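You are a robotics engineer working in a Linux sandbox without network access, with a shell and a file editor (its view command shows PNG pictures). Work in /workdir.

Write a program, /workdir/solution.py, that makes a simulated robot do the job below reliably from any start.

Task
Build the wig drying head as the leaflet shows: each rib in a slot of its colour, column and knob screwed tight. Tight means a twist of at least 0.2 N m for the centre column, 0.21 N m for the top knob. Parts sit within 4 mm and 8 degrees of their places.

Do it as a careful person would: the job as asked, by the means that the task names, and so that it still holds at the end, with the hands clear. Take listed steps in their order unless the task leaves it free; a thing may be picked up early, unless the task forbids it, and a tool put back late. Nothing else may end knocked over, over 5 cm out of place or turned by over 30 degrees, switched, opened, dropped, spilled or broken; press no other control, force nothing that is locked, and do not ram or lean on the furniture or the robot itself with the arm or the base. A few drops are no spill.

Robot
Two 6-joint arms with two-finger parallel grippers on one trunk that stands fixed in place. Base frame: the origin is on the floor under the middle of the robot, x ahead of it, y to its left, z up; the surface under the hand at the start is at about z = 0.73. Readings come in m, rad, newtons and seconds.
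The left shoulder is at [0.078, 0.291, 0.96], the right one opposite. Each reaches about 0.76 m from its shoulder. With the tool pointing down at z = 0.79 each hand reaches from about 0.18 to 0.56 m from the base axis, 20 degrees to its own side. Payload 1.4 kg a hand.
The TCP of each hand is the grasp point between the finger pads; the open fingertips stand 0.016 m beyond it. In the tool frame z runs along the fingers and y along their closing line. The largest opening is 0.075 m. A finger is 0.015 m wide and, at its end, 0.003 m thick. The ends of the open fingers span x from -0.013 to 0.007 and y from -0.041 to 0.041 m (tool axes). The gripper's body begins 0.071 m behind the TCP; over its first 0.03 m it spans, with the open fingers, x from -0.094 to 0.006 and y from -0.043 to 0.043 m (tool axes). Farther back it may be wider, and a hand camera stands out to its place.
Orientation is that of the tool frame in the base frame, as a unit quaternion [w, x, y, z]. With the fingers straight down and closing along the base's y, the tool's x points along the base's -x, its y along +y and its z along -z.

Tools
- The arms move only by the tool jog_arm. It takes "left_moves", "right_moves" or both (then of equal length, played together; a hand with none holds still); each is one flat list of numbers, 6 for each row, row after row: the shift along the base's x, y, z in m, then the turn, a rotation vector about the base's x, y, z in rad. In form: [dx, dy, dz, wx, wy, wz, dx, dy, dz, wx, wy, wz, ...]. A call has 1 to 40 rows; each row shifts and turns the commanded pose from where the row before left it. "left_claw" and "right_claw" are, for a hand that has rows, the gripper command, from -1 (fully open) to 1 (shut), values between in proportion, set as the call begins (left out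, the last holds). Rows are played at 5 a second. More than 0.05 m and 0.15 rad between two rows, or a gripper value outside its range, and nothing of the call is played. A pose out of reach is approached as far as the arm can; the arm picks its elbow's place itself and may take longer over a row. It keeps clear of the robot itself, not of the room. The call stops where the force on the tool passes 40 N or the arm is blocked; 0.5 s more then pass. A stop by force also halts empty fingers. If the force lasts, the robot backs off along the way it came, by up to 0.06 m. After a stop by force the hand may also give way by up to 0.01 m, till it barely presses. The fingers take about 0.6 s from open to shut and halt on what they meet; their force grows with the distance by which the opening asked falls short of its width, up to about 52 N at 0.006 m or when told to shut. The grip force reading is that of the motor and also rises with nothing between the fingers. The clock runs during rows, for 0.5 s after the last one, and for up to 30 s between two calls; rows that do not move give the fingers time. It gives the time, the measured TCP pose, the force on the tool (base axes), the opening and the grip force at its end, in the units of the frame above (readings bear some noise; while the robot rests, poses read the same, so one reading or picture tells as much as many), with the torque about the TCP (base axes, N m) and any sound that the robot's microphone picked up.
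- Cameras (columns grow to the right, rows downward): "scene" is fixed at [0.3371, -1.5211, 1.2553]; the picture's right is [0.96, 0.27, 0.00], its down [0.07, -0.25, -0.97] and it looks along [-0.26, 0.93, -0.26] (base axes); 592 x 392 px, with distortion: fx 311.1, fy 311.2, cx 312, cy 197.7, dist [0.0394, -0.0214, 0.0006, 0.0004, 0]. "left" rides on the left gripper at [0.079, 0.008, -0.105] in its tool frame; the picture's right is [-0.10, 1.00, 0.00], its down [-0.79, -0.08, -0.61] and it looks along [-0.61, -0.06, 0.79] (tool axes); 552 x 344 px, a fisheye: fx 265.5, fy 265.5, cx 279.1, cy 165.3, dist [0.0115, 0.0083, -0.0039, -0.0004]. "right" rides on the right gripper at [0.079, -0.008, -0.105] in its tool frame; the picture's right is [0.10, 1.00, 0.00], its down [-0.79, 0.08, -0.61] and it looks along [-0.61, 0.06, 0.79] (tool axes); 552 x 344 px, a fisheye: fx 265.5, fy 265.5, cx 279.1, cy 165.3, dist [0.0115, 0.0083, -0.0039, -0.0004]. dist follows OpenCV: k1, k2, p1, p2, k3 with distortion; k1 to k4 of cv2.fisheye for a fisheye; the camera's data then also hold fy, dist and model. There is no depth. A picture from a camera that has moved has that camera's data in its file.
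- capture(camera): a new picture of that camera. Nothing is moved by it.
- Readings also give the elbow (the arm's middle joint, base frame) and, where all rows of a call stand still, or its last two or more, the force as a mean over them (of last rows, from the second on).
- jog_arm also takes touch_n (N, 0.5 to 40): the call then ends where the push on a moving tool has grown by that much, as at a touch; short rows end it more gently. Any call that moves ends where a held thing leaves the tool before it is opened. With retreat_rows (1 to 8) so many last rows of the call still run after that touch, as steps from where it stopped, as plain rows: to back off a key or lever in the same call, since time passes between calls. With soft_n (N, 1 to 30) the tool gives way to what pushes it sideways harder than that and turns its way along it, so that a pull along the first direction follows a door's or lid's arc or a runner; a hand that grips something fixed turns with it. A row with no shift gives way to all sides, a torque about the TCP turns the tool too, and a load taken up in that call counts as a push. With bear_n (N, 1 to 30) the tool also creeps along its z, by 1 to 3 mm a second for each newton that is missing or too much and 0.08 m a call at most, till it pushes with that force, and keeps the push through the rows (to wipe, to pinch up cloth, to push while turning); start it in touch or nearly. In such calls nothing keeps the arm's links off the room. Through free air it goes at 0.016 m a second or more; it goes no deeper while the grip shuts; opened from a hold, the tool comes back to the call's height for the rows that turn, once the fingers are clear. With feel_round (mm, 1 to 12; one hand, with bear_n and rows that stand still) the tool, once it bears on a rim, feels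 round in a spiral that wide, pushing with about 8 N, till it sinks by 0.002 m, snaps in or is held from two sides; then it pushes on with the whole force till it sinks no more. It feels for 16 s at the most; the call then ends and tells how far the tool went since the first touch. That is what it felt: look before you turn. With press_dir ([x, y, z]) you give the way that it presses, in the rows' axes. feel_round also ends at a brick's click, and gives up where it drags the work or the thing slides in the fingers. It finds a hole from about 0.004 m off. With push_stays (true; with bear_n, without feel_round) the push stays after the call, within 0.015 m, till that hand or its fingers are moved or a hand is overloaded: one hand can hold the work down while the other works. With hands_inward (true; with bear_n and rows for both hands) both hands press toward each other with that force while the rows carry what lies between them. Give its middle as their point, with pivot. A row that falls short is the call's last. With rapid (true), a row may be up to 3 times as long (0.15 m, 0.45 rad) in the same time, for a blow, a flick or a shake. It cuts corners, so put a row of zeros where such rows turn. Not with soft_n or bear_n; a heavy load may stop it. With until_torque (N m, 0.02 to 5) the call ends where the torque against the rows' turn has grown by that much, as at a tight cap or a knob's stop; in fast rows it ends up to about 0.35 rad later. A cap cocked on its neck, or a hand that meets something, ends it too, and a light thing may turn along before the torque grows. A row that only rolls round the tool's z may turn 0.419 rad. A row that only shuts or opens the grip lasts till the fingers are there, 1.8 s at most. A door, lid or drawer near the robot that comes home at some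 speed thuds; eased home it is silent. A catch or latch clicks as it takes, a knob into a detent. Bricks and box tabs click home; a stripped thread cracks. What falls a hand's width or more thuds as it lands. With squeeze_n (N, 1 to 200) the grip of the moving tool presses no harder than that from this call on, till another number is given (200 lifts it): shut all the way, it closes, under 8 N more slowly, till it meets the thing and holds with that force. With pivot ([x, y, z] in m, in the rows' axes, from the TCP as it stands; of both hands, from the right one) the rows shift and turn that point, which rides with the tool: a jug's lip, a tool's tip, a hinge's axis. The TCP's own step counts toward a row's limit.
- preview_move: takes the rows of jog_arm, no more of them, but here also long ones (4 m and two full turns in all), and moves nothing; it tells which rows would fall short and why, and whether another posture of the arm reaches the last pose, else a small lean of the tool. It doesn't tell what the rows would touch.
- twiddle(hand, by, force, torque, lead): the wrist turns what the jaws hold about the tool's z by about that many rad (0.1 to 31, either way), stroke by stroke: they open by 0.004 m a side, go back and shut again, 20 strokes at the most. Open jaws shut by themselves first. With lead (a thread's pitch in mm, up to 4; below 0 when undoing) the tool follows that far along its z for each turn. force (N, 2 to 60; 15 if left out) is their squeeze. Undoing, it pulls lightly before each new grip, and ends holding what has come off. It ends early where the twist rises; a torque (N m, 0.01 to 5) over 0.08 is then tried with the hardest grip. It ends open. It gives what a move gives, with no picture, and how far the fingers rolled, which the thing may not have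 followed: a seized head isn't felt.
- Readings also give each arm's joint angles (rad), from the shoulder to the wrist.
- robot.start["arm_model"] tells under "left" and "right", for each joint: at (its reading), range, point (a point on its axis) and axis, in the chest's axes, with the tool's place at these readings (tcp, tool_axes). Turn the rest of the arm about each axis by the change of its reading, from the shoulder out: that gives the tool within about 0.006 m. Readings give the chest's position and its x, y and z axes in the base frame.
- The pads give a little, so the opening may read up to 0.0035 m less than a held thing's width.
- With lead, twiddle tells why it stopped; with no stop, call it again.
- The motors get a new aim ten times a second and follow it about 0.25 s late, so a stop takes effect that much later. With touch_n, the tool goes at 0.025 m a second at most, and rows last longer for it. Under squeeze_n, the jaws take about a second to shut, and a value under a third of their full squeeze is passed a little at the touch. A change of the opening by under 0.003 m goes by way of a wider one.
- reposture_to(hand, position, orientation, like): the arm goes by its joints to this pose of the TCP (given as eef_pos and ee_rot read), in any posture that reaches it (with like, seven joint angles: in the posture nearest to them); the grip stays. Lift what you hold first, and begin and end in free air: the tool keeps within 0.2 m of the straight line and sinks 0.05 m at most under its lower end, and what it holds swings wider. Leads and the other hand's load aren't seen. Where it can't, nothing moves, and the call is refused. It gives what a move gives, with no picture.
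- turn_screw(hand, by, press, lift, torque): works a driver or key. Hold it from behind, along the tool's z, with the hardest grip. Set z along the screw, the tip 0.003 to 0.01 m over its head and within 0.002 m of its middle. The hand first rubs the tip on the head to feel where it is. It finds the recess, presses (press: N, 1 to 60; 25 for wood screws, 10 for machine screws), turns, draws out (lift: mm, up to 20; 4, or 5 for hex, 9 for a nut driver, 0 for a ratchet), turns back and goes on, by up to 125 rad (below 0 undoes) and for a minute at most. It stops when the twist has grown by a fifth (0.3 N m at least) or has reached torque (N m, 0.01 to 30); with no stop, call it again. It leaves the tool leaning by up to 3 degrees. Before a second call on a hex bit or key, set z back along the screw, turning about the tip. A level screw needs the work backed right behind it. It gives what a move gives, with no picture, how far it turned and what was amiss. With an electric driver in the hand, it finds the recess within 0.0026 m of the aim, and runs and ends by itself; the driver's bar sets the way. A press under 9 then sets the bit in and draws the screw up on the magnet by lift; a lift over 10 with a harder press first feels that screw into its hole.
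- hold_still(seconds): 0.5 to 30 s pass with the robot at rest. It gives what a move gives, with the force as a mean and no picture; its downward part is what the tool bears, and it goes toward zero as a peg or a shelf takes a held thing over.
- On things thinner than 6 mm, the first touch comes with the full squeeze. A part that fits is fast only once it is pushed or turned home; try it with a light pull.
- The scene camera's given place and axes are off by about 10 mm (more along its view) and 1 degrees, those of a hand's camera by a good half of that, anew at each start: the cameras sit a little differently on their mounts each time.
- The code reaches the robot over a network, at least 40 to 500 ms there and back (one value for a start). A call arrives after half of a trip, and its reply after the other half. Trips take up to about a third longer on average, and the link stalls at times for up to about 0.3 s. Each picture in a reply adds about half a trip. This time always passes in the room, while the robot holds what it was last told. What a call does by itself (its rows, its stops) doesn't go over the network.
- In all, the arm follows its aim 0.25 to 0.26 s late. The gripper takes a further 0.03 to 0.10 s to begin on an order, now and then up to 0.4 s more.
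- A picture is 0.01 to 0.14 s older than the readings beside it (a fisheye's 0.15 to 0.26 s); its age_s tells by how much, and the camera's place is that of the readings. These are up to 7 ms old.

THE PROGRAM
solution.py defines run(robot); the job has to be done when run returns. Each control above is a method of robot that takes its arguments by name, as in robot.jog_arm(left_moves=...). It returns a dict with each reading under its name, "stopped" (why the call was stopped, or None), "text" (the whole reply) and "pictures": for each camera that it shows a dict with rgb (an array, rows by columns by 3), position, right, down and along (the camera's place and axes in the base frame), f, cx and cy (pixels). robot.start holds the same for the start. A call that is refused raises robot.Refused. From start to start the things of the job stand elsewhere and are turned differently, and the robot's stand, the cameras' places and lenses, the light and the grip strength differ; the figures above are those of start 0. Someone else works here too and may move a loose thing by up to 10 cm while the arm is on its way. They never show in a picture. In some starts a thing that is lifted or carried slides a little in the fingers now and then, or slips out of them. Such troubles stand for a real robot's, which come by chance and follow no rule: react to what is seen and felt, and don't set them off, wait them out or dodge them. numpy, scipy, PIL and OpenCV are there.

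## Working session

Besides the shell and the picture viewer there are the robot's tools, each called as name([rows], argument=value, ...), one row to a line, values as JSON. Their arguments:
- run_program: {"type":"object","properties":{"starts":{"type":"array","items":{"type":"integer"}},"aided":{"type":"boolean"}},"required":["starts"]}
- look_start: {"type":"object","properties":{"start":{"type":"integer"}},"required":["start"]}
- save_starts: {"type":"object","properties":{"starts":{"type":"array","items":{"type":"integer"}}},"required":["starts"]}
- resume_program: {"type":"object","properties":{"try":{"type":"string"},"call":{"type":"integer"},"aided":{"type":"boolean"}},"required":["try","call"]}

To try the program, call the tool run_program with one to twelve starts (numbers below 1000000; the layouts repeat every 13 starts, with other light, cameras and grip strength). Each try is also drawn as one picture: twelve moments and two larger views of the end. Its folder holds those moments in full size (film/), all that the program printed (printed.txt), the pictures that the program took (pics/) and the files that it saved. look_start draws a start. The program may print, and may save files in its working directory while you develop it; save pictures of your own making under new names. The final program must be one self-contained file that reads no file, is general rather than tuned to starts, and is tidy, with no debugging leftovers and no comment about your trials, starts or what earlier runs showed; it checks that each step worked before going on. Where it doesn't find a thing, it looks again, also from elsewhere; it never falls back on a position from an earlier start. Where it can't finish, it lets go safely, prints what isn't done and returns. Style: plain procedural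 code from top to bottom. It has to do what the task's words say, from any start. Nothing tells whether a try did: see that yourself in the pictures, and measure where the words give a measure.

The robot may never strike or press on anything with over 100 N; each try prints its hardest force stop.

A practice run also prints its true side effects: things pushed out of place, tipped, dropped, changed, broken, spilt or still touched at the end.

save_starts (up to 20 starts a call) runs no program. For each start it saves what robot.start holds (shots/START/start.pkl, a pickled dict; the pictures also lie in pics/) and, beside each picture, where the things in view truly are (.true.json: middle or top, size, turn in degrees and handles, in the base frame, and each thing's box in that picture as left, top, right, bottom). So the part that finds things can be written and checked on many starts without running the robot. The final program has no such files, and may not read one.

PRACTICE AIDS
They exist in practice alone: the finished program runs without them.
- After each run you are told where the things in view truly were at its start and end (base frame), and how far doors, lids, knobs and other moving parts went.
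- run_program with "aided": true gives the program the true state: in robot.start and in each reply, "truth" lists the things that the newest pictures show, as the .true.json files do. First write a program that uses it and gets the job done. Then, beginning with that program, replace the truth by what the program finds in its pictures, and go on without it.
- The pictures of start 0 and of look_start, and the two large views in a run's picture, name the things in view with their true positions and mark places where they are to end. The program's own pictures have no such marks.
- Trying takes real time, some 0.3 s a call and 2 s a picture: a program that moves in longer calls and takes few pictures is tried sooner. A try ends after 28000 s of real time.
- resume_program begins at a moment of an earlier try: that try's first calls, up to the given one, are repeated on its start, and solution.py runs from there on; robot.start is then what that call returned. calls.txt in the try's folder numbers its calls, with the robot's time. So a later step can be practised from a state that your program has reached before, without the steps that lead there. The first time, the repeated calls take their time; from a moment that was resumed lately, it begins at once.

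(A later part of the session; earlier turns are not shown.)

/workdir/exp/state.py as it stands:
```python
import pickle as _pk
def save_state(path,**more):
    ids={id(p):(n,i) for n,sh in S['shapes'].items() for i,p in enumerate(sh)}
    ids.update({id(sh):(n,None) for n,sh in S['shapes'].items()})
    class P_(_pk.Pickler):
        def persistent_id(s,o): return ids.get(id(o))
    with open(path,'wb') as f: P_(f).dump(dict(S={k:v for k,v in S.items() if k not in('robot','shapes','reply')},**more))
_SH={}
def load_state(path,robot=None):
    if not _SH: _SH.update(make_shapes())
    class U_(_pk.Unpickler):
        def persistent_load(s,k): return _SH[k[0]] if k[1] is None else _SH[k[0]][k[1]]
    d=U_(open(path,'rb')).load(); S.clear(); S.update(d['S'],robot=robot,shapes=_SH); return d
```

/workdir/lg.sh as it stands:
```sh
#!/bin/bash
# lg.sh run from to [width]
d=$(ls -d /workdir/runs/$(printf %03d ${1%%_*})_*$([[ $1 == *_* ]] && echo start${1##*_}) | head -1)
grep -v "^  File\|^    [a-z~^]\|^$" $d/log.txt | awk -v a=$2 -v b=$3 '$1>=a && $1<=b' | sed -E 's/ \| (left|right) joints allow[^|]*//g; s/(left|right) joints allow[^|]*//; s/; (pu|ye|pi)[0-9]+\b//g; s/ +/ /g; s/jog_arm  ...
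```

```bash
cd /workdir; cat src/d_motion.py
```

```text
# ---------------------------------------------------------------- keeping clear

class Trouble(Exception):
    """A step did not work out."""


def skin(corners, spacing):
    """Points all over the surface of a convex hull."""
    points = []
    for a, b, c in corners[ConvexHull(corners).simplices]:
        n = int(max(norm(a - b), norm(b - c), norm(a - c)) / spacing) + 1
        points += [(i * a + j * b + (n - i - j) * c) / n for i in range(n + 1) for j in range(n + 1 - i)]
    points = np.vstack([corners, points])
    return points[np.unique(np.round(points / spacing), axis=0, return_index=True)[1]]


@lru_cache(None)
def gripper_skin(opening_mm, fine):
    spacings = np.array([20] + [4, 10, 16] * 2) * MM * (1 if fine else 2)
    return np.vstack([skin(piece["corners"], spacing)
                      for piece, spacing in zip(gripper_shape(opening_mm * MM)[1], spacings)])


def load_of(hand, skip=()):
    """The outline points of what a hand holds, in its tool axes."""
    tool = S["tool"][hand]
    held = [t for t in S["things"] if rides_on(t, tool) and not any(t is s for s in skip)]
    return np.vstack([np.zeros((0, 3))] + [put(inv(pose(tool)) @ pose(t), piece["edges"][::3, :3])
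                                           for t in held for piece in t["shape"]])


def body(hand, Q, opening, load, fine=False):
    """Spheres (centres for each row of Q, radii) that cover an arm: upper arm, forearm, hand and load."""
    T, joints, _ = chain(hand, np.atleast_2d(Q) + S["arm"][hand]["bias"])
    T = T @ S["tool"][hand]["place"]
    links = [joints[:, 0] - UP * .03, joints[:, 0] + UP * .02]
    links += [joints[:, k] + (joints[:, k + 1] - joints[:, k]) * share
              for k, n in ((1, 7), (2, 7), (3, 2), (4, 1)) for share in np.arange(n) / n]
    camera = [(0, 0, -.16), (.04, 0, -.14), (.081, .008 if hand == "left" else -.008, -.11)]
    points = np.vstack([camera, gripper_skin(round(opening / MM), fine), load])
    radii = np.r_[[.045] * 2, [.04] * 7, [.048] * 7, [.038] * 3, .03, .03, .024, np.zeros(len(points) - 3)]
    return np.concatenate([np.stack(links, 1), put(T, points)], 1), radii


def gaps_to_things(centres, radii, things):
    gaps = np.full(centres.shape[:2], .06)
    flat = centres.reshape(-1, 3)
    low = np.flatnonzero(flat[:, 2] < TABLE + .31)
    for thing in things:
        T = pose(thing)
        k = low[np.abs(flat[low, 0] - T[0, 3]) < .18]
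        k = k[np.abs(flat[k, 1] - T[1, 3]) < .18]
        P = put(inv(T), flat[k])
        for piece in (p for p in thing["shape"] if "grid" in p):
            margin = .035 + radii[k % len(radii), None]
            near = ((P > piece["corners"].min(0) - margin) & (P < piece["corners"].max(0) + margin)).all(1)
            gaps.flat[k[near]] = np.minimum(gaps.flat[k[near]], distance(piece, P[near]) - radii[k[near] % len(radii)])
    return gaps.min(1)


def gaps_to_robot(hand, centres, radii, rival, rival_load):
    """Gaps to the trunk, the arm's own upper part and the other arm at the readings in rival."""
    ahead, own = centres[:, 19:], radii[19:]
    plate = norm(np.maximum(np.abs(ahead - [0, 0, .83]) - [.165, .43, .027], 0), axis=-1) - own
    gaps = [plate.min(1), (np.hypot(centres[..., 0], centres[..., 1]) - radii - .05).min(1)]
    gaps += [(norm(ahead[:, :60] - centres[:, k:k + 1], axis=-1) - own[:60] - radii[k]).min(1) for k in (0, 1, 3, 5)]
    if rival is not None:
        other = OTHER[hand]
        points, sizes = body(other, rival, S["arm"][other]["opening"], rival_load)
        radii = radii.copy()
        radii[16:19] = sizes[16:19] = .052  # the robot keeps well away from its wrists
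        tree = cKDTree(points[:, 22:].reshape(-1, 3))
        gaps.append((tree.query(centres, distance_upper_bound=.14)[0] - radii - .02).min(1))
        gaps += [(norm(centres - centre, axis=-1) - size - radii - .02).min(1)
                 for centre, size in zip(points[:, 9:22].reshape(-1, 3), np.tile(sizes[9:22], len(points)))]
    return np.min(gaps, 0)


def outward(poses):
    """How far out over the table hands at these poses reach; up to 1, they stay out of its unseen back part."""
    P = put(poses, [(0, 0, 0), (-.094, 0, -.072), (-.04, 0, -.2), (.1, 0, -.11)])
    return np.hypot(P[..., 0] + .1 - .5 * (P[..., 2] - .82).clip(0, .2), P[..., 1] * .7).max(1) / .66


def clearance(hand, Q, opening=None, load=None, skip=(), rival=None, fine=False):
    """For each row of Q, the gaps to the table, to the things that are not skipped and to the robot."""
    opening = S["arm"][hand]["opening"] if opening is None else opening
    centres, radii = body(hand, Q, opening, load_of(hand) if load is None else load, fine)
    things = [t for t in S["things"] if not any(rides_on(t, s) for s in [*skip, *S["tool"].values()])]
    return np.c_[(centres[:, 2:, 2] - radii[2:]).min(1) - TABLE, gaps_to_things(centres, radii, things),
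                 gaps_to_robot(hand, centres, radii, rival, load_of(OTHER[hand], skip))]


# ---------------------------------------------------------------- moving

def note(reply):
    """Takes in a reply's readings. The tool's pose reads finer than the joints do, so both are used."""
    S["reply"] = reply
    for hand, arm in S["arm"].items():
        q = np.array(reply[hand + "_joint angles"])[JOINTS]
        T, points, axes = chain(hand, q[None])
        weight = np.array([8, 8, 8, .7, .7, .7])
        J = jacobian(T, points, axes)[0] * weight[:, None]
        q += np.linalg.solve(J.T @ J + np.eye(6), J.T @ (gap(T[0], told_pose(reply, hand)) * weight))
        change = np.abs(q - arm["q"]).max()
        if change > .002:
            doubt(S["tool"][hand], min(.4 + 4 * change, 1.5), min(.06 + .6 * change, .25), add=True)
            if S["held"][hand] is not None:
                doubt(S["held"][hand], .15, .15, add=True)
        arm.update(q=q, opening=round(reply[hand + "_opening"], 4))


def rows_between(hand, aims, speed):
    """Rows for jog_arm that follow straight lines in joint space."""
    fine = np.vstack([np.linspace(a, b, 25) for a, b in zip(aims, aims[1:])])
    T = chain(hand, fine)[0]
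    steps = gap(T[:-1], T[1:])
    length = np.maximum(norm(steps[:, :3], axis=1) / .048, norm(steps[:, 3:], axis=1) / .145)
    time = np.r_[0, np.cumsum(length / speed + 1e-9)]
    ticks = np.linspace(0, time[-1], int(time[-1]) + 2)
    T = chain(hand, np.array([np.interp(ticks, time, q) for q in fine.T]).T)[0]
    return gap(T[:-1], T[1:])


def let_rest(hand):
    """Notes that the robot has set the hand's command to where the hand is."""
    arm = S["arm"][hand]
    arm.update(aim=arm["q"], goal=arm["q"], lead=np.zeros(6))


def play(hand, rows, opening=None, **options):
    if opening is not None:
        options[hand + "_claw"] = float(np.clip(1 - 2 * opening / OPEN, -1, 1))
    for first in range(0, len(rows), 40):
        reply = S["robot"].jog_arm(**{hand + "_moves": rows[first:first + 40].ravel().tolist()}, **options)
        note(reply)
        if reply["stopped"] or hand + " hand out of reach" in reply["text"]:
            let_rest(hand)
            raise Trouble(f"the {hand} hand was stopped: {reply['stopped'] or 'out of reach'}")


def drive(hand, Q, speed=1, opening=None, lift=0, halts=False, wait=0, **options):
    """Leads the joints through the readings Q, aiming ahead by their slack and against a weight of lift newtons.

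    With halts, the hand stands still for a moment at each; it stands still for wait rows at first."""
    arm = S["arm"][hand]
    rows, aims, last, lead = [np.zeros((wait, 6))], [arm["aim"]], arm["q"], arm["lead"]
    for k, q in enumerate(Q):
        lead, before = np.where(np.abs(q - last) > .001, np.sign(q - last) * SLACK, lead), lead
        ahead = lead + arm["trim"] + lift * jacobian(*chain(hand, q[None]))[0, 2] / SPRING
        aims += [aims[-1] + lead - before + (q - last) * .1, q + ahead]
        last = q
        if halts or k == len(Q) - 1:
            rows += [rows_between(hand, aims, speed), np.zeros((int(halts), 6))]
            aims = aims[-1:]
    arm.update(aim=aims[-1], goal=last, lead=lead)
    play(hand, np.vstack(rows), opening, **options)


def reachable(hand, poses):
    Q, room = joints_for(hand, poses)
    if room.min() < 0:
        raise Trouble(f"out of the {hand} arm's reach")
    return Q


def glide(hand, poses, speed=.4, **options):
    """Leads the tool along straight lines through true poses."""
    way, last = [], pose(S["tool"][hand])
    for T in poses:
        step = gap(last, T)
        n = int(max(norm(step[:3]) / .025, norm(step[3:]) / .15)) + 1
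        way += [frame(last[:3, 3] + step[:3] * s, rot(step[3:] * s) @ last[:3, :3]) for s in np.arange(1, n + 1) / n]
        last = T
    drive(hand, reachable(hand, way), speed, **options)


def back_off(hand, length=.035):
    """Draws the tool back along its fingers, as far as the arm reaches."""
    Q, room = joints_for(hand, [pose(S["tool"][hand]) @ level(z=-length * share) for share in (.25, .5, .75, 1)])
    if room[0] > 0:
        drive(hand, Q[np.minimum.accumulate(room) > 0], .4)


def settle(hand, goal, onward=-UP):
    """Brings the tool to a true pose, with every joint already moving the way that it will go on."""
    q, on = reachable(hand, [goal, shifted(goal, onward * .005)])
    arm = S["arm"][hand]
    back = np.where(on < q, -1, 1) * .007 + (on - q) * .7
    drive(hand, [q - back, q], .25, halts=True)
    arm["trim"] = np.clip(arm["trim"] + .7 * (q - arm["q"]), -.03, .03)


def nudge(hand, goal):
    """Makes up for what the last move left to do; a joint that went too far is helped by its slack."""
    arm = S["arm"][hand]
    left = arm["goal"] - arm["q"]
    arm["trim"] = np.clip(arm["trim"] + np.where(left * arm["lead"] > 0, .8, .1) * left, -.03, .03)
    drive(hand, reachable(hand, goal))


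def set_fingers(hand, opening):
    play(hand, np.zeros((1, 6)), opening)


def find_way(hand, goal, opening):
    """Readings to pass through on a clear way to the goal, found by growing a tree from either end."""
    arm, dice = S["arm"][hand], S["dice"]
    load, rival = load_of(hand), S["arm"][OTHER[hand]]["q"]
    lever = np.array([.45, .45, .35, .2, .15, .1])  # about how far a joint moves the hand
    ends = np.array([arm["q"], goal])

    def gaps(Q):
        return clearance(hand, Q, max(opening, arm["opening"]), load, rival=rival) + [0, 0, .012]

    def advance(a, b):
        """The readings on the line from a to b, as far as it is clear."""
        line = np.linspace(a, b, int(norm((b - a) * lever) / .015) + 2)
        for first in range(0, len(line), 8):
            Q = line[first:first + 8]
            apart = np.maximum(norm((Q[:, None] - ends) * lever, axis=-1)[..., None] - near, 0)
            clear = (gaps(Q) >= np.minimum(margin, (at_ends - .003 + .25 * apart).min(1))).all(1)
            clear &= outward(tool_poses(hand, Q)) < bound
            if not clear.all():
                return line[:max(first + np.argmin(clear) - 1, 1)]
        return line

    def grow(tree, target):
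        way = min(tree, key=lambda w: norm((w[-1] - target) * lever))
        tree.append(way + [advance(way[-1], target)[-1]])
        return tree[-1]

    def straighten(way):
        for k in range(len(way) - 1, 0, -1):
            if k == 1 or np.array_equal(advance(way[0], way[k])[-1], way[k]):
                return [way[k]] + straighten(way[k:])
        return []

    at_ends, bound = gaps(ends), max(outward(tool_poses(hand, ends)).max() + .03, 1)
    raised, room = joints_for(hand, [shifted(T, UP * up) for up in (.06, .12, .18) for T in tool_poses(hand, ends)])
    trees = [[[q]] for q in ends]
    for turn in range(-1, 400):
        margin, near = (.022, .04) if turn < 60 else (.014, .1)
        side = turn % 2
        target = ends[side] + (ends[1 - side] - ends[side]) * dice.uniform(0, .6) + dice.normal(0, .07, 6) / lever
        if turn < 6:
            target = raised[turn] if turn >= 0 and room[turn] > .04 else ends[side]
        way = grow(trees[side], np.clip(target, np.minimum(arm["low"] + .04, ends.min(0)),
                                        np.maximum(arm["high"] - .04, ends.max(0))))
        back = grow(trees[1 - side], way[-1])
        if np.array_equal(back[-1], way[-1]):
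            way = way + back[-2::-1]
            return straighten(way[::-1] if side else way)
    raise Trouble(f"no clear way for the {hand} hand")


def untangle():
    """Parts the two hands by a small step, in the first direction that the robot allows."""
    steps = unit(S["dice"].normal(size=(60, 3))) * .03
    moves = []
    for hand in HANDS:
        arm, rival = S["arm"][hand], S["arm"][OTHER[hand]]["q"]
        now = clearance(hand, arm["q"], rival=rival)[0]
        if now[2] > min(.03, clearance(hand, arm["q"])[0, 2] - MM):
            return
        Q, room = joints_for(hand, [shifted(pose(S["tool"][hand]), step) for step in steps])
        for q, gaps in zip(Q[room > .02], clearance(hand, Q, rival=rival)[room > .02]):
            if (gaps > np.minimum(now, [.01, .01, 1])).all():
                moves.append((gaps[2] - now[2] - .02 * (S["held"][hand] is not None), hand, q))
    for _, hand, q in sorted(moves, key=lambda move: -move[0])[:30:2]:
        with suppress(Trouble):
            return drive(hand, [q], .4)


def travel(hand, goal, opening=None, shoo=True):
    """Moves to the readings by a clear way; with shoo, the other hand is sent to its rest if it bars the way."""
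    arm = S["arm"][hand]
    arm["trim"] = arm["trim"] * .6
    for attempt in range(3):
        try:
            way = find_way(hand, goal, arm["opening"] if opening is None else opening)
            return drive(hand, way, opening=opening, halts=True)
        except Trouble:
            if attempt == 1 + shoo:
                raise
        untangle()
        if shoo and attempt == 0:
            rest(OTHER[hand])


def rest(hand):
    side = 1 if hand == "left" else -1
    travel(hand, reachable(hand, pointing([.3, .32 * side, 1.04], 0, 10))[0], shoo=False)


def travel_to_any(hand, goals, opening=None, shoo=True):
    """Moves to the first of the goals to which there is a way."""
    for goal in goals[:4]:
        try:
            return travel(hand, goal, opening, shoo)
        except Trouble as trouble:
            print(trouble)
    raise Trouble(f"no place for the {hand} hand to go to")


def make_room(hand, Q):
    """Sends the other hand to its rest if it is near any of these readings of the hand."""
    if clearance(hand, Q, rival=S["arm"][OTHER[hand]]["q"])[:, 2].min() < min(.035, clearance(hand, Q)[:, 2].min()):
        rest(OTHER[hand])


def viewpoints(hand, focus, nearest, farthest, rival=(), lowest=TABLE):
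    """Clear readings from which the hand's camera looks at the focus past the fingers."""
    arm, dice = S["arm"][hand], S["dice"]
    bearing = np.degrees(np.arctan2(*(focus - arm["base"])[1::-1]))
    others = np.vstack([S["arm"][OTHER[hand]]["q"], *rival])
    found = np.zeros((0, 6))
    for attempt in range(12):
        poses = np.array([pointing([0, 0, 0], bearing + heading, pitch) @ level(yaw=roll)
                          for heading, pitch, roll in dice.uniform([-120, -20, -25], [120, 80, 25], (400, 3))])
        sight = unit(dice.uniform([-.42, -.15, 1], [-.1, .15, 1], (400, 3))) * dice.uniform(nearest, farthest + .012 * attempt, (400, 1))
        poses[:, :3, 3] = focus - np.einsum("nij,nj->ni", poses[:, :3, :3], sight + S["camera"][hand]["place"][:3, 3])
        poses = poses[(poses[:, 2, 3] > lowest) & (outward(poses) < 1)]
        Q, room = joints_for(hand, poses)
        Q = Q[room > .08]
        if len(Q):
            found = np.vstack([found, Q[(clearance(hand, Q, OPEN, rival=others) > [.03, .025, .025]).all(1)]])
        if len(found) > 40 - 3 * attempt:
            break
    return found[np.argsort(np.abs(found - arm["q"]).max(1))][:40]
```

```bash
cd /workdir; cat src/e_search.py src/g_run.py; cat exp/tail.py exp/cfg.py
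```

```text
# ---------------------------------------------------------------- looking around

@contextmanager
def imagining(readings):
    """Lets the models of the arms stand at other readings for a while."""
    real, P = {hand: S["arm"][hand]["q"] for hand in readings}, S["P"].copy()
    for hand, q in readings.items():
        S["arm"][hand]["q"] = q
    yield
    for hand, q in real.items():
        S["arm"][hand]["q"] = q
    S["P"] = P


def look_at(hand, points, nearest=.27, farthest=.38, lowest=.93, avoid=()):
    """Looks from a place that shows as many of the points as can be, away from the places in avoid."""
    def worth(q):
        with imagining({hand: q}):
            view = blind_view(hand)
            share = shows(view, points, obstacles_to_sight()).mean()
        fresh = min([norm(view["eye"][:3, 3] - eye) for eye in avoid] + [.15]) / .15
        return share + fresh - .1 * np.abs(q - S["arm"][hand]["q"]).max()

    Q = viewpoints(hand, points.mean(0), nearest, farthest, lowest=lowest)
    travel_to_any(hand, sorted(Q, key=worth, reverse=True), OPEN if S["held"][hand] is None else None)
    return look(hand)


def find_all(tries=12):
    """Looks, from ever new places, until every loose thing has been seen from two of them."""
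    tried = []
    for attempt in range(tries):
        unsure = [t for t in S["things"] if t["parent"] is S["table"]
                  and (len(t["proof"]) < 2 or (t["name"] == "holder" and not t.get("read")))]
        if unsure and (attempt % 3 < 2 or not S["missing"]):
            thing = unsure[attempt // 3 % len(unsure)]
            points = put(pose(thing), thing["shape"][0]["edges"][::6, :3] * 1.1) + UP * .002
        elif S["missing"]:
            thing = S["missing"][attempt % len(S["missing"])]
            centre, radius = thing["area"] = ANYWHERE if attempt > 4 else thing["area"]
            centre = np.clip(centre + S["dice"].uniform(-1, 1, 2) * max(radius - .15, 0), [.2, -.4], [.75, .5])
            points = np.c_[centre + S["dice"].uniform(-.11, .11, (80, 2)), np.full(80, TABLE + .02)]
        else:
            return
        side = points[:, 1].mean() + S["dice"].uniform(-.1, .1)
        try:
            view = look_at("left" if side > 0 else "right", points, .27, .42, avoid=tried + thing["proof"][:1])
            tried.append(view["eye"][:3, 3])
        except Trouble as trouble:
            print(trouble)


def survey():
    """Scans the table from above with both hands, then makes sure of what has been seen."""
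    S["missing"] = [new_thing(name, S["table"], np.eye(4)) for name in LOOSE]
    for hand in HANDS:
        side = 1 if hand == "left" else -1
        if pose(S["tool"][hand])[1, 3] * side < .1:
            rest(hand)
    for hand, *place in (("left", (.26, .19, 1.02), -15, 0), ("left", (.27, .44, 1.02), -55, -5),
                         ("right", (.37, -.15, 1.02), 20, 10), ("right", (.46, -.3, 1), 5, 15)):
        travel(hand, reachable(hand, pointing(*place))[0], OPEN)
        look(hand)
    find_all(20)


def the(name):
    if not named(name):
        raise Trouble(f"the {name} is not to be found")
    return named(name)[0]


def inspect_post():
    foot, views = the("foot"), []
    points = put(pose(foot), [(x, y, z) for x in (-.012, .012) for y in (-.012, .012) for z in (.04, .07, .1)])
    for hand in HANDS:
        views.append(look_at(hand, points, .19, .25, TABLE + .1))
        views[-1]["solids"] = obstacles_to_sight(without(S["things"], foot))
    read_post(views)


# ---------------------------------------------------------------- the job

def next_rib():
    ribs = [t for t in S["things"] if t["name"] in BULGE and t["parent"] is not the("hub")]
    return max(ribs, key=lambda t: min(norm((pose(t)[:3, 3] - arm["base"])[:2]) for arm in S["arm"].values()))


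STEPS = ["post", "dish", "foot", "sleeve", "hub", "column", "screw column"] + ["rib"] * 8 + ["crown", "knob", "screw knob"]


def do(step):
    find_all()
    if step == "post":
        inspect_post()
    elif step == "foot":
        bring_foot()
    elif step.startswith("screw"):
        screw_home(the(step.split()[1]))
    else:
        install(next_rib() if step == "rib" else the(step))


def run(robot):
    wake(robot)
    survey()
    for step in STEPS:
        do(step)
import os, time, traceback
exec(open('/workdir/exp/state.py').read())
_src=open('/workdir/dev.py').read()
exec(_src[_src.index("NAMES="):_src.index("def truth_of")]+_src[_src.index("def draw("):_src.index("def tile(")])
np.set_printoptions(precision=1, suppress=True, linewidth=200)
D=dict(n=0,truth=[],clock=0,step=0,pic=None,t0=time.process_time())
_log=open('log.txt','w')
def log(*a): print('%4d %4.0f'%(D['n'],D['clock']),*a,file=_log,flush=True)
_print=print
def say(*a): log(*a); _print(D['n'],*a)
class Wrap:
    def __init__(s,r): s.r=r; s.start=r.start; s.Refused=r.Refused
    def __getattr__(s,name):
        def f(**k):
            D['n']+=1; r=getattr(s.r,name)(**k); D['clock']=r.get('clock',D['clock'])
            if name=='capture': D['pic']=r['pictures'][k['camera']]; D['truth']=r.get('truth',[])
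            elif name=='preview_move':
                if 'fall short' in r['text']: log('PREVIEW',r['text'][:600]); save_state('pv_%03d.pkl'%D['n'],k=k)
            else:
                h=k.get('hand') or ('left' if 'left_moves' in k else 'right')
                log('   ',name,h[0],len(k.get(h+'_moves',[]))//6,np.array(r[h+'_eef_pos'])*1e3,'F',np.array(r[h+'_ft_force']),'op %.1f'%(r[h+'_opening']*1e3),'Tz %.2f g %.0f'%(r[h+'_torque'][2],r[h+'_finger_force']) if 'squeeze_n' in k else '',r['stopped'] or '',
                    ' | '.join(l for l in r['text'].split('\n') if l and not l.startswith(('left_','right_','clock','chest','truth')))[:400])
            return r
        return f
def true_of(t):
    c=[u for u in D['truth'] if NAMES.get(u['name'])==t['name']]
    if not c: return None
    P=t['shape'][0]['corners'] if t['name']!='foot' and t['name']!='column' else np.vstack([p['corners'] for p in t['shape']])
    m=put(pose(t),(P.min(0)+P.max(0))/2); u=min(c,key=lambda u:norm(m-u['centre']))
    return (m-u['centre'])*1e3,u
_look=look
def look(hand):
    path='look_%03d.pkl'%(D['n']+1); save_state(path,hand=hand)
    before={id(t):pose(t) for t in S['things']}
    v=_look(hand); _pk.dump((D['pic'],D['truth']),open(path.replace('look','pic'),'wb'))
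    cv2.imwrite('o_%03d.jpg'%D['n'],draw(D['pic']['rgb'],v,v['edges'] if len(S['things'])==len(before) and all(id(t) in before for t in S['things']) else None,2,'%d %s'%(D['n'],hand)))
    out=[]
    for e in v['edges']:
        t=e['node']; s='%s %d'%(t['name'][:4],e['support']*100)
        if t['name'] in BULGE and t['parent'].get('name')=='holder': s='%s%d'%(t['name'][:2],e['support']*10)
        elif 'shape' in t and true_of(t) and norm(true_of(t)[0])<300: s+=' e'+str(true_of(t)[0].round()).replace('.','')
        out.append(s)
    log('look',hand[0],'; '.join(out),*(['| missing']+[t['name'] for t in S['missing']] if S['missing'] else []))
    return v
def traced(name,ck=False):
    f=globals()[name]
    def g(*a,**k):
        log('>',name,*[x['name'] if isinstance(x,dict) else x for x in a if isinstance(x,(str,dict,int))])
        if ck: save_state('ck_%03d.pkl'%D['n'],fn=name,args=a,step=D['step'],n=D['n'])
        return f(*a,**k)
    globals()[name]=g
for _n in ('install','mount','thread_in','screw_home','hand_over','bring_foot','inspect_post'):
    if _n in globals(): traced(_n,True)
for _n in ('pick','close_in','line_up','watch','let_go','rest','look_at','set_down'):
    if _n in globals(): traced(_n)
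_st=standing
def standing(*a):
    r=_st(*a); log('standing',r[0],'lean %.1f'%r[1]); return r
CFG={}; exec(open('/workdir/exp/cfg.py').read(),globals(),CFG)
def run(robot):
    R=Wrap(robot); first=0
    try:
        if CFG.get('LOAD'):
            d=load_state(CFG['LOAD'],R); D['n']=d['n']; first=D['step']=d['step']
            if 'resume' in CFG: CFG['resume'](d); first+=1
            elif d['fn']=='mount': mount(*d['args']); first+=1
        else:
            wake(R); survey()
        for k in range(first,CFG.get('UNTIL',len(STEPS))):
            D['step']=k
            for attempt in range(3):
                try: do(STEPS[k]); break
                except Trouble as e:
                    say('TROUBLE',e); log(traceback.format_exc())
                    if attempt==2 or any(S['held'].values()) or 'sit' in str(e) or 'tight' in str(e): raise
            say('done',k,STEPS[k],'clock %.0f cpu %.0f'%(D['clock'],time.process_time()-D['t0']))
    except Exception:
        log(traceback.format_exc()); say(traceback.format_exc()[-250:])
    save_state('end.pkl',n=D['n'],step=D['step'],fn='end')
UNTIL=18
```

```bash
cd /workdir; cat src/f_handle.py
```

```text
# ---------------------------------------------------------------- choosing how to hold a part

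PINCH = level(z=-.009)  # from the point that the fingertips close on to the tool
ROUND = {"dish": (8, 33), "sleeve": (22, 32), "hub": (16, 35.6), "column": (78, 24.7), "crown": (1.5, 67.6),
         "knob": (3.5, 30)}  # the height down to which the fingertips reach on a part and its width there, in mm
SPINS = range(0, 360, 15)
HAND_OVER = 1.2  # the cost of changing hands, on the scale of the costs of cramped poses
# For each part: what it goes onto, the height of its seat there, the heights above the seat at which it first
# touches, at which it is free and at which it comes to rest by itself, and the height of its own mouth, in mm.
Mount = namedtuple("Mount", "base seat touch free rest mouth")
MOUNTS = {"dish": Mount("foot", 15.9, 82.4, 96, 0, 0), "sleeve": Mount("foot", 33.9, 64.4, 78, 0, 0),
          "hub": Mount("foot", 74, 24.3, 38, 0, 0), "column": Mount("foot", 99.9, 12.1, 12.1, 5.2, 0),
          "crown": Mount("column", 97, 18, 25, 0, 7), "knob": Mount("column", 109.8, 12.2, 12.2, 5.2, 0),
          **dict.fromkeys(BULGE, Mount("hub", 0, 12, 12, 0, 0))}


def round_grip(floor, spin, pitch):
    height = floor - put(pointing([0, 0, 0], 0, pitch), [(-4.5, 0, 7.5), (9.5, 0, 7.5)])[:, 2].min()
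    return pointing([0, 0, height * MM], spin, pitch)


def grips(name):
    """Ways to hold a part: tool poses in its own axes, the width between the fingers, and a cost for each."""
    if name in ROUND:
        (floor, width), ways = ROUND[name], []
        for pitch in (-45, -37, -30, -20, -10, 0, 10, 20, 30, 35, 40, 44, 48, 60, 75, 90):
            ways += [(round_grip(floor, spin, pitch), abs(pitch) / 150) for spin in SPINS]
    else:
        width, ways = 5, []
        profile = rib_profile(name)
        for outer, inner in RIB_SPANS:
            x, z = (profile[outer] + profile[inner]) / 2 * MM
            ways += [(pointing([x, 0, z], heading, pitch) @ level(z=.004), z * 4 + abs(pitch) / 300)
                     for heading in (0, 180) for pitch in range(-20, 101, 10)]
    return np.array([way[0] for way in ways]) @ PINCH, width * MM, np.array([way[1] for way in ways])


def opening_for(width):
    return min(OPEN, width + .016)


def drawn_back(T, length=.045):
    return T @ level(z=-length)


def standing_cost(hand, poses, opening, aim, least=.0012):
    """A cost for each stack of poses that the hand is to pass through, the first being at the thing aimed for."""
    Q, room = joints_for(hand, poses)
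    Q, room = Q.reshape(len(poses), -1, 6), room.reshape(len(poses), -1).min(1)
    cost = np.where(room > .04, .06 / np.maximum(room, .04), np.inf)
    for k in range(Q.shape[1]):
        good = np.flatnonzero(cost < np.inf)
        if len(good):
            gaps = clearance(hand, Q[good, k], opening, np.zeros((0, 3)), skip=aim, fine=k == 0)
            cost[good] += np.where((gaps > [.0005, least, 0]).all(1), (.003 / (gaps[:, 1:] + .002)).sum(1), np.inf)
    return cost


def pick_cost(hand, thing, G, width):
    T = pose(thing) @ G
    return standing_cost(hand, np.stack([T, drawn_back(T), shifted(T, UP * .022)], 1), opening_for(width), [])


def place_cost(hand, thing, seats, G, width):
    """The cost of mounting a part, for each grip and each of its seats."""
    how = MOUNTS[thing["name"]]
    T = (pose(the(how.base)) @ np.array(seats)[None] @ G[:, None]).reshape(-1, 4, 4)
    poses = np.stack([T, drawn_back(T, .035), shifted(T, UP * (how.free + 15) * MM)], 1)
    least = .004 if thing["name"] in BULGE and len(G) > 1 else .0012
    return standing_cost(hand, poses, min(OPEN, width + .008), [thing], least).reshape(len(G), -1)


def apart(held, G, width):
    """How near the two grippers come if one holds a part by the grip held and the other takes it by each of G."""
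    points = gripper_skin(round(opening_for(width) / MM), False)
    points = np.vstack([points, [(.1, 0, -.11), (.08, 0, -.085), (0, 0, -.2)]])
    tree = cKDTree(np.vstack([put(held, points), put(drawn_back(held), points)]))
    return np.minimum(*(tree.query(put(T, points), distance_upper_bound=.05)[0].min(1) for T in (G, drawn_back(G))))


def meeting(giver, thing, held, grip, width):
    """A pose of the giving hand at which a part can change hands with room in all joints; None if there is none."""
    taker, dice = OTHER[giver], S["dice"]
    side = 1 if giver == "left" else -1
    low, high = np.array([.33, -.15, .98, -130, 0, -110]), np.array([.52, .15, 1.14, 30, 120, 110])

    def rated(spots):
        T = np.array([pointing(s[:3], s[3] * side, s[4]) @ level(yaw=s[5]) for s in spots])
        U = T @ inv(held) @ grip
        room = np.minimum(joints_for(giver, T)[1], joints_for(taker, U)[1]).clip(max=.5)
        return room - np.maximum(outward(T), outward(U)).clip(min=1) + 1, T, U

    spots = dice.uniform(low, high, (700, 6))
    for spread in (.12, .06):
        best = spots[np.argsort(-rated(spots)[0])[:12]]
        spots = np.clip(np.vstack([best, np.repeat(best, 15, 0) + dice.normal(0, spread, (180, 6)) * (high - low)]), low, high)
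    room, T, U = rated(spots)
    for k in np.argsort(-room)[:20]:
        (QT, giving), (QU, taking) = (joints_for(hand, [V, drawn_back(V)]) for hand, V in ((giver, T[k]), (taker, U[k])))
        if min(*giving, *taking) > .12:
            gaps = [clearance(giver, QT, load=put(inv(held), thing["shape"][0]["corners"])), clearance(taker, QU, opening_for(width))]
            if (np.vstack(gaps) > [.04, .03, .015]).all():
                if clearance(taker, QU, opening_for(width), skip=[thing], rival=QT[0])[:, 2].min() > .002:
                    return T[k]
    return None


def variety(G, cost, count=14):
    """The cheapest grips, leaving out those that are much like a cheaper one."""
    chosen = []
    for k in np.argsort(cost)[:np.sum(cost < np.inf)]:
        if all(norm(gap(G[k], G[other]) * [1, 1, 1, .03, .03, .03]) > .014 for other in chosen):
            chosen.append(k)
    return chosen[:count]


def choose(thing, seats):
    """Plans the hands and grips that take a part to a seat: a list of one (hand, grip) or, with a hand-over, two."""
    name = thing["name"]
    G, width, liking = grips(name)
    picks = {hand: pick_cost(hand, thing, G, width) + liking / 2 + thing.get(hand, 0) for hand in HANDS}
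    places = {hand: place_cost(hand, thing, seats, G, width) + liking[:, None] for hand in HANDS}
    if name in ROUND and name != "hub":  # a round part may end turned any way
        places = {hand: np.repeat(cost.reshape(-1, len(SPINS)).min(1), len(SPINS))[:, None]
                  for hand, cost in places.items()}
    if name in BULGE:  # seats that the other ribs can't be taken to in one hand are filled first
        others = [t for t in named(name) if t is not thing and t["parent"] is not the("hub")]
        direct = [(pick_cost(hand, t, G, width)[:, None] + places[hand]).min(0) for t in others for hand in HANDS]
        ease = (HAND_OVER + 2 - np.min(direct + [np.full(len(seats), HAND_OVER + 2)], 0))
        places = {hand: cost + ease for hand, cost in places.items()}
    plans = []
    for hand in HANDS:
        total = picks[hand][:, None] + places[hand]
        grip, seat = np.unravel_index(np.argmin(total), total.shape)
        plans.append((total.min(), seat, [(hand, grip)]))
        then = places[OTHER[hand]]
        takes = np.flatnonzero(then.min(1) < np.inf)
        if picks[hand].min() + then.min() + HAND_OVER < plans[-1][0]:
            for first in variety(G, picks[hand]):
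                plans += [(picks[hand][first] + then[k].min() + HAND_OVER + .04 / room - .8, np.argmin(then[k]),
                           [(hand, first), (OTHER[hand], k)])
                          for k, room in zip(takes, apart(G[first], G[takes], width).clip(max=.05)) if room > .027]
    for cost, seat, steps in sorted(plans)[:30]:
        steps = [(hand, G[k]) for hand, k in steps]
        if cost < np.inf and (len(steps) == 1 or meeting(steps[0][0], thing, steps[0][1], steps[1][1], width) is not None):
            return steps, seats[seat]
    raise Trouble(f"no way to take the {name} to its place")


# ---------------------------------------------------------------- taking and letting go

def in_view(thing):
    return any(thing is t for t in S["things"]) and (thing["support"] or 0) > .4


def close_in(hand, thing, grip, width, eyes):
    """Brings the open fingers round a part by sight and shuts them."""
    tool = S["tool"][hand]
    planned = pose(thing) @ grip
    standoff = reachable(hand, drawn_back(planned))[0]
    travel(hand, standoff, opening_for(width), shoo=not rides_on(thing, S["tool"][OTHER[hand]]))
    for length in (.02, 0):
        seen = False
        for eye in eyes:
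            look(eye)
            seen |= in_view(thing)
        if not seen or norm(gap(planned, pose(thing) @ grip)[:3]) > .015:
            back_off(hand, .01)
            raise Trouble(f"the {thing['name']} is not where it was")
        goal = drawn_back(pose(thing) @ grip, length)
        glide(hand, [goal], .35)
    for _ in range(2):
        if norm(gap(pose(tool), goal)[:3]) > .0018:
            nudge(hand, goal)
    set_fingers(hand, 0)
    if abs(S["arm"][hand]["opening"] + .001 - width) > .0035:
        set_fingers(hand, opening_for(width))
        back_off(hand, .045)
        raise Trouble(f"the fingers did not close on the {thing['name']}")
    place = inv(pose(tool)) @ pose(thing)
    place[1, 3] = inv(grip)[1, 3]
    attach(thing, tool, place, 1.2, 1.2, play=(5, 7))
    S["held"][hand] = thing


def relax(hand):
    """Takes the push off the hand, so that it stays where it is when it lets go."""
    arm = S["arm"][hand]
    rows = rows_between(hand, [arm["aim"], arm["q"] + arm["trim"]], 1)
    arm.update(aim=arm["q"] + arm["trim"], goal=arm["q"], lead=np.zeros(6))
    play(hand, rows)


def let_go(hand, extra=.012):
    S["held"][hand] = None
    set_fingers(hand, min(OPEN, S["arm"][hand]["opening"] + extra))
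    back_off(hand)


def check_hold(hand, width):
    if abs(S["arm"][hand]["opening"] + .001 - width) > .0035:
        raise Trouble(f"the {S['held'][hand]['name']} has slipped from the fingers")


def pick(hand, thing, grip):
    width = grips(thing["name"])[1]
    make_room(hand, reachable(hand, [pose(thing) @ grip, drawn_back(pose(thing) @ grip)]))
    close_in(hand, thing, grip, width, [hand])
    relax(hand)
    glide(hand, [shifted(pose(S["tool"][hand]), UP * .024)], .25)
    check_hold(hand, width)


def hand_over(giver, thing, grip):
    taker, width = OTHER[giver], grips(thing["name"])[1]
    place = meeting(giver, thing, inv(thing["place"]), grip, width)
    if place is None:
        raise Trouble("no place to change hands")
    readings = reachable(giver, place)
    make_room(giver, readings)
    travel(giver, readings[0])
    close_in(taker, thing, grip, width, [taker])
    relax(taker)
    let_go(giver, .016)
    check_hold(taker, width)


# ---------------------------------------------------------------- mounting

def watch(observer, thing, base, readings):
    """Brings the free hand's camera to where it best tells how the held part stands to its base."""
    worker = OTHER[observer]
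    nodes = [t for t in S["things"] if rides_on(t, the("foot"))] + [thing]

    def unsure(q):
        with imagining({worker: readings[0], observer: q}):
            S["P"] = expected.copy()
            P = foresee(observer, nodes)
            mouth = pose(thing)[:3, 3]
            twist = twist_of(thing) - twist_of(base)
            A = np.vstack([twist[:3] + cross(twist[3:].T, mouth).T, twist[3:] * .02])
            spread = np.diag(A @ P @ A.T) @ [1, 1, .3, 1, 1, thing["name"] not in ROUND or thing["name"] == "hub"]
        return np.sqrt(spread) + .03 * MM * np.abs(q - S["arm"][observer]["q"]).max()

    with imagining({worker: readings[0]}):
        for node in (thing, *S["tool"].values()):
            doubt(node, 2, .8, add=True)
        expected, focus = foresee(worker, nodes), pose(thing)[:3, 3] + UP * .015
    travel_to_any(observer, sorted(viewpoints(observer, focus, .19, .3, readings), key=unsure), OPEN, shoo=False)


def over_seat(thing, base, seat, height, lean=0, tilt=0, offset=0):
    """The tool pose that holds a part so many mm above its seat, tilted and set off toward the yaw lean."""
    mouth = UP * MOUNTS[thing["name"]].mouth * MM
    toward = level(yaw=lean)[:3, 0]
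    T = turned(np.eye(4), cross(UP, toward) * np.radians(tilt), mouth)
    return pose(base) @ seat @ shifted(T, (UP * height + toward * offset) * MM) @ inv(thing["place"])


def standing(thing, base, seat):
    """Where a part's mouth is, in mm from its seat, and by how many degrees the part leans there."""
    T = inv(pose(base) @ seat) @ pose(thing)
    mouth = UP * MOUNTS[thing["name"]].mouth * MM
    return (put(T, mouth) - mouth) / MM, np.degrees(np.arccos(min(1, T[2, 2])))


def line_up(hand, thing, goal):
    """Brings the held part to a pose by sight of both cameras; goal() gives the tool pose for it."""
    def miss():
        step = gap(pose(thing), goal() @ thing["place"])
        return max(norm(step[:2]), abs(step[2]) / 4, norm(step[3:]) * .02)

    for attempt in range(4):
        for _ in range(3):
            if miss() > .0008:
                settle(hand, goal())
        before = pose(thing)
        look(OTHER[hand])
        seen = in_view(thing)
        look(hand)
        if not seen and not in_view(thing):
            raise Trouble(f"the {thing['name']} is not seen in the fingers")
        if miss() < .001 + .0003 * attempt:
            return
        if norm(gap(before, pose(thing))[:3]) < .0006:
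            settle(hand, goal())
            if miss() < .001:
                return


def leanings(hand, thing, base, seat):
    """The ways in which the hand can lean a part over its seat, as yaws there, the easiest first."""
    name = thing["name"]
    if name in ROUND and name != "hub":
        leans = np.arange(0, 360, 45) - yaw_of(seat)
    else:
        leans = np.array([40, 140, 220, 320])  # a corner goes first
    touch, opening = MOUNTS[name].touch, S["arm"][hand]["opening"]
    poses = [[over_seat(thing, base, seat, touch + h, lean, 8) for h in (-3, 7)] for lean in leans]
    cost = standing_cost(hand, np.array(poses), opening, [thing])
    if cost.min() == np.inf:
        raise Trouble(f"no room to start the {name}")
    return leans[np.argsort(cost)][:np.sum(cost < np.inf)]


def thread_in(hand, thing, base, seat):
    """Starts a part into its seat: tilted, one side dips in and is drawn against its stop, then it is set upright."""
    name = thing["name"]
    touch = MOUNTS[name].touch
    leans = leanings(hand, thing, base, seat)
    offset = -2 if name in BULGE else 2
    for attempt in range(5):
        def at(height, tilt, offset):
            return over_seat(thing, base, seat, touch + height, leans[attempt // 2 % len(leans)], tilt, offset)

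        line_up(hand, thing, lambda: at(6, 7.5, offset))
        glide(hand, [at(-3, 7.5, offset)], .15)
        glide(hand, [at(-4, 7.5, -3.5 * offset), at(-7, 0, -3.5 * offset), at(-9, 0, 0)], .15)
        if standing(thing, base, seat)[0][2] < touch - 3.5:
            return
        relax(hand)
        glide(hand, [shifted(pose(S["tool"][hand]), UP * .008)])
    raise Trouble(f"the {name} does not go in")


def mount(hand, thing, seats):
    name = thing["name"]
    how = MOUNTS[name]
    base = the(how.base)
    if name in ROUND and name != "hub":
        seats = [seats[0] @ level(yaw=spin) for spin in SPINS]
    cost = place_cost(hand, thing, seats, inv(thing["place"])[None], S["arm"][hand]["opening"] + .001)[0]
    if cost.min() == np.inf:
        raise Trouble(f"the {name} cannot be mounted as it is held")
    seat = seats[np.argmin(cost)]
    readings = reachable(hand, [over_seat(thing, base, seat, h) for h in (how.touch + 6, how.free + 15, 0)]
                         + [drawn_back(over_seat(thing, base, seat, 0), .035)])
    make_room(hand, readings)
    travel(hand, readings[1])
    watch(OTHER[hand], thing, base, readings)
    look(OTHER[hand])
    look(hand)
    thread_in(hand, thing, base, seat)
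    glide(hand, [over_seat(thing, base, seat, how.rest - 5)], .25)
    relax(hand)
    attach(thing, base, shifted(seat, UP * how.rest * MM), 1, 1.5, play=(2, 3))
    let_go(hand)
    look(OTHER[hand])
    off, lean = standing(thing, base, seat)
    if not in_view(thing) or norm(off - UP * how.rest) > 3.5 or lean > 5:
        raise Trouble(f"the {name} does not sit in its place")


def free_seats(name):
    if name not in BULGE:
        return [level(z=MOUNTS[name].seat * MM, yaw=yaw) for yaw in ((0, 180) if name == "hub" else (0,))]
    hub = the("hub")
    seats = [level(yaw=45 * k) @ level(SLOT_RADIUS) for k, colour in enumerate(SLOT_COLOURS) if colour == name]
    return [T for T in seats if not any(t["parent"] is hub and norm((t["place"] - T)[:2, 3]) < .015 for t in S["things"])]


def install(thing):
    plan, seat = choose(thing, free_seats(thing["name"]))
    pick(plan[0][0], thing, plan[0][1])
    if len(plan) > 1:
        hand_over(plan[0][0], thing, plan[1][1])
    mount(plan[-1][0], thing, [seat])


# ---------------------------------------------------------------- screwing

THREAD_PITCH = 1.25  # mm
STROKE_STEP = 8  # degrees
TIGHT = .3  # N m beyond the idle reading: half as much again as is asked for


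def turning_poses(thing, spins, pitch):
    T = pose(thing)
    floor = {"column": 70, "knob": 4}[thing["name"]]
    return np.array([level(*T[:3, 3]) @ round_grip(floor, spin, pitch) @ PINCH for spin in spins])


def longest_stroke(thing, opening):
    """The hand, headings and pitch that turn a part clockwise the farthest in one go."""
    spins, strokes = np.arange(360, -360, -STROKE_STEP), []
    for hand in HANDS:
        for pitch in (0, 7, 14, 21, 30):
            T = turning_poses(thing, spins, pitch)
            Q = joints_for(hand, T)[0]
            good = np.flatnonzero(standing_cost(hand, np.stack([T, shifted(T, UP * .005)], 1), opening, []) < np.inf)
            breaks = (np.diff(good) > 1) | (np.abs(np.diff(Q[good], axis=0)).max(1, initial=0) > .3)
            run = max(np.split(good, np.flatnonzero(breaks) + 1), key=len)[:28]
            strokes.append((len(run) - pitch / 3, hand, spins[run], pitch))
    _, hand, spins, pitch = max(strokes, key=lambda stroke: stroke[0])
    if len(spins) < 8:
        raise Trouble(f"no room to turn the {thing['name']}")
    return hand, spins, pitch


def screw_home(thing):
    """Turns a part down its stud, stroke by stroke. The squeeze limits the twist: beyond it the fingers slip."""
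    name = thing["name"]
    width = ROUND[name][1] * MM
    opening = width + .022
    hand, spins, pitch = longest_stroke(thing, opening)
    arm, seat = S["arm"][hand], free_seats(name)[0]

    def readings(spins):
        return reachable(hand, turning_poses(thing, spins, pitch))

    def stroke(back, forth, squeeze):
        """Goes back with open fingers and turns the part forth; gives the twist that is felt at the end."""
        drive(hand, readings(back), 1, opening, wait=2)
        arm["trim"] = np.clip(arm["trim"] + .5 * (arm["goal"] - arm["q"]), -.03, .03)
        drive(hand, readings(forth), 1, 0, wait=6, squeeze_n=squeeze)
        if abs(arm["opening"] - width) > .004:
            raise Trouble(f"the fingers have missed the {name}")
        return S["reply"][hand + "_torque"][2]

    make_room(hand, readings(spins))
    first = turning_poses(thing, spins[:1], pitch)[0]
    travel(hand, reachable(hand, drawn_back(first, .035))[0], opening)
    look(hand)
    glide(hand, [first])
    look(hand)
    try:
        idle = .06
        for k in range(int(2.2 * MOUNTS[name].rest / THREAD_PITCH * 360 / np.ptp(spins))):
            if stroke(spins[::-1] if k else spins[:1], spins, .27 / width * 2) > idle + .12:
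                break
            down = min(THREAD_PITCH * np.ptp(spins) / 360, standing(thing, thing["parent"], seat)[0][2])
            thing["place"] = shifted(thing["place"], -UP * down * MM)
        middle = np.clip(np.argmin(np.abs(readings(spins)[:, 5])), 3, len(spins) - 4)
        short, back = spins[middle - 3:middle + 4], spins[:middle - 4 if middle > 3 else None:-1]
        for squeeze in np.array([.33, .39, .46, .54, .63]) / width * 2:
            twist = stroke(back, short, squeeze) - idle
            back = short[::-1]
            if twist > TIGHT:
                print(f"the {name} is tight: {twist:.2f} N m")
                return
        raise Trouble(f"the {name} does not get tight")
    finally:
        play(hand, np.zeros((2, 6)), opening, squeeze_n=200)
        back_off(hand)
        doubt(the("foot"), [1.5, 1.5, 0], [0, 0, 3], add=True)
        doubt(thing, [0, 0, 2], 0, add=True)
        look(hand)


# ---------------------------------------------------------------- bringing the foot within reach of both hands

WORKPLACE = np.array([.315, .035])
FOOT_WEIGHT = 13  # newtons


def bring_foot():
    """Carries the foot, just clear of the table, to where both hands reach over the finished head."""
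    foot = the("foot")
    here = pose(foot)
    bearing = np.degrees(np.arctan2(*(WORKPLACE - S["arm"]["left"]["base"][:2])[::-1]))
    turn = (bearing - yaw_of(here)) % 45 - 22.5
    goal = level(*WORKPLACE, TABLE, yaw_of(here) + turn)
    G = np.array([pointing([0, 0, .075], heading, pitch) @ PINCH for heading in range(0, 360, 90) for pitch in range(0, 51, 5)])
    widths, pitches = np.repeat([.014, .009] * 2, 11), np.tile(range(0, 51, 5), 4)
    costs = {}
    for hand in HANDS:
        costs[hand] = standing_cost(hand, np.stack([here @ G, drawn_back(here @ G)], 1), .03, []) + pitches / 60
        costs[hand] += standing_cost(hand, np.stack([goal @ G, drawn_back(goal @ G)], 1), .03, [foot])
    hand = min(HANDS, key=lambda h: costs[h].min())
    if costs[hand].min() == np.inf:
        raise Trouble("no way to carry the foot")
    grip, width = G[np.argmin(costs[hand])], widths[np.argmin(costs[hand])]
    tool = S["tool"][hand]
    make_room(hand, reachable(hand, [here @ grip, goal @ grip]))
    close_in(hand, foot, grip, width, [hand])
    relax(hand)
    held = pose(tool)
    there = goal @ inv(foot["place"])
    glide(hand, [shifted(held, UP * .012)], .2, lift=FOOT_WEIGHT)
    glide(hand, [shifted(there, UP * .012)], .3, lift=FOOT_WEIGHT)
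    glide(hand, [there], .2)
    relax(hand)
    T = pose(foot)
    attach(foot, S["table"], inv(pose(S["table"])) @ level(T[0, 3], T[1, 3], TABLE, yaw_of(T)), [4, 4, 0], [0, 0, 2])
    let_go(hand, .016)
    look(hand)
```

```bash
cd /workdir; ls; ls runs | tail -20; ls runs/028_start9 | grep -v -E '^(look_|pic_|o_)' | head -50; cat lg2.sh ed.py build.py; df -h . | tail -1
```

```text
build.py
cr.py
crop.py
dev.py
ed.py
exp
fake.py
geo.py
lg.sh
lg2.sh
lib2.py
mont.py
old
ov.py
pics
r1.py
r2.py
r3.py
r4.py
r5.py
runs
shots
solution.py
src
start0
t5.py
t8.py
u1.py
u2.py
u3.py
u4.py
u5.py
u6.py
u7.py
u8.py
u9.py
v
vis2.py
w1.py
w2.py
w3.py
w4.py
w5.py
w6.py
w7.py
016_start9
017_start0
018_start0
019_start9
020_start9
021_start9
022_start9
023_start9
024_start9
025_start9
026_start9
027_start9
028_start1
028_start9
029_start0
029_start1
029_start2
029_start3
029_start4
029_start5
ck_010.pkl
ck_014.pkl
ck_023.pkl
ck_028.pkl
ck_044.pkl
ck_060.pkl
ck_069.pkl
ck_073.pkl
ck_086.pkl
ck_094.pkl
ck_099.pkl
ck_152.pkl
ck_162.pkl
ck_166.pkl
ck_189.pkl
ck_214.pkl
ck_225.pkl
ck_234.pkl
ck_246.pkl
ck_251.pkl
ck_273.pkl
ck_281.pkl
ck_293.pkl
ck_297.pkl
ck_351.pkl
ck_359.pkl
ck_371.pkl
ck_375.pkl
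ck_470.pkl
ck_478.pkl
ck_488.pkl
ck_493.pkl
ck_507.pkl
ck_515.pkl
ck_520.pkl
ck_547.pkl
ck_556.pkl
ck_560.pkl
ck_572.pkl
ck_580.pkl
ck_585.pkl
ck_648.pkl
ck_658.pkl
ck_663.pkl
log.txt
pics
printed.txt
solution.py
#!/bin/bash
# very compact log: lg2.sh run from to [width]
./lg.sh $1 $2 $3 400 | sed -E 's/; (hold|knob|crow|dish|slee|colu|foot) [0-9]+( e\[[^]]*\])?//g; s/fing [0-9]+; //; s/\.[0-9]* /  /g; s/\.[0-9]*\]/]/g; s/ +/ /g; s/\[ /[/g' | grep -v "> \(pick\|close_in\|watch\|install\|let_go\)" | cut -c1-${4:-100}
def sub(path,a,b,n=1):
    path=path if '/' in path else [f for f in __import__('glob').glob('/workdir/src/%s_*.py'%path)][0]
    s=open(path).read(); assert s.count(a)>=1,(path,a); assert n==0 or s.count(a)==1,('many',path,a); open(path,'w').write(s.replace(a,b))
def redo(path,name,new):
    """replace a whole top-level def"""
    import re,glob
    path=glob.glob('/workdir/src/%s_*.py'%path)[0]; s=open(path).read()
    m=re.search(r'^def %s\(.*?(?=\n\n\n|\Z)'%name,s,re.S|re.M); assert m,name
    tail=s[m.end():]
    open(path,'w').write(s[:m.start()]+new.strip('\n')+(tail if tail else '\n') if new.strip() else s[:m.start()]+tail.lstrip('\n'))
import glob,sys
parts=sorted(glob.glob('/workdir/src/[a-y]_*.py'))
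s=''.join(open(f).read() for f in parts)
for tail in sys.argv[1:]: s+='\n'+open(tail).read()
open('/workdir/solution.py','w').write(s)
compile(s,'solution.py','exec'); print(len(s.split('\n')),'lines')
/dev/vda        252G  2.4G   79G   3% /
```

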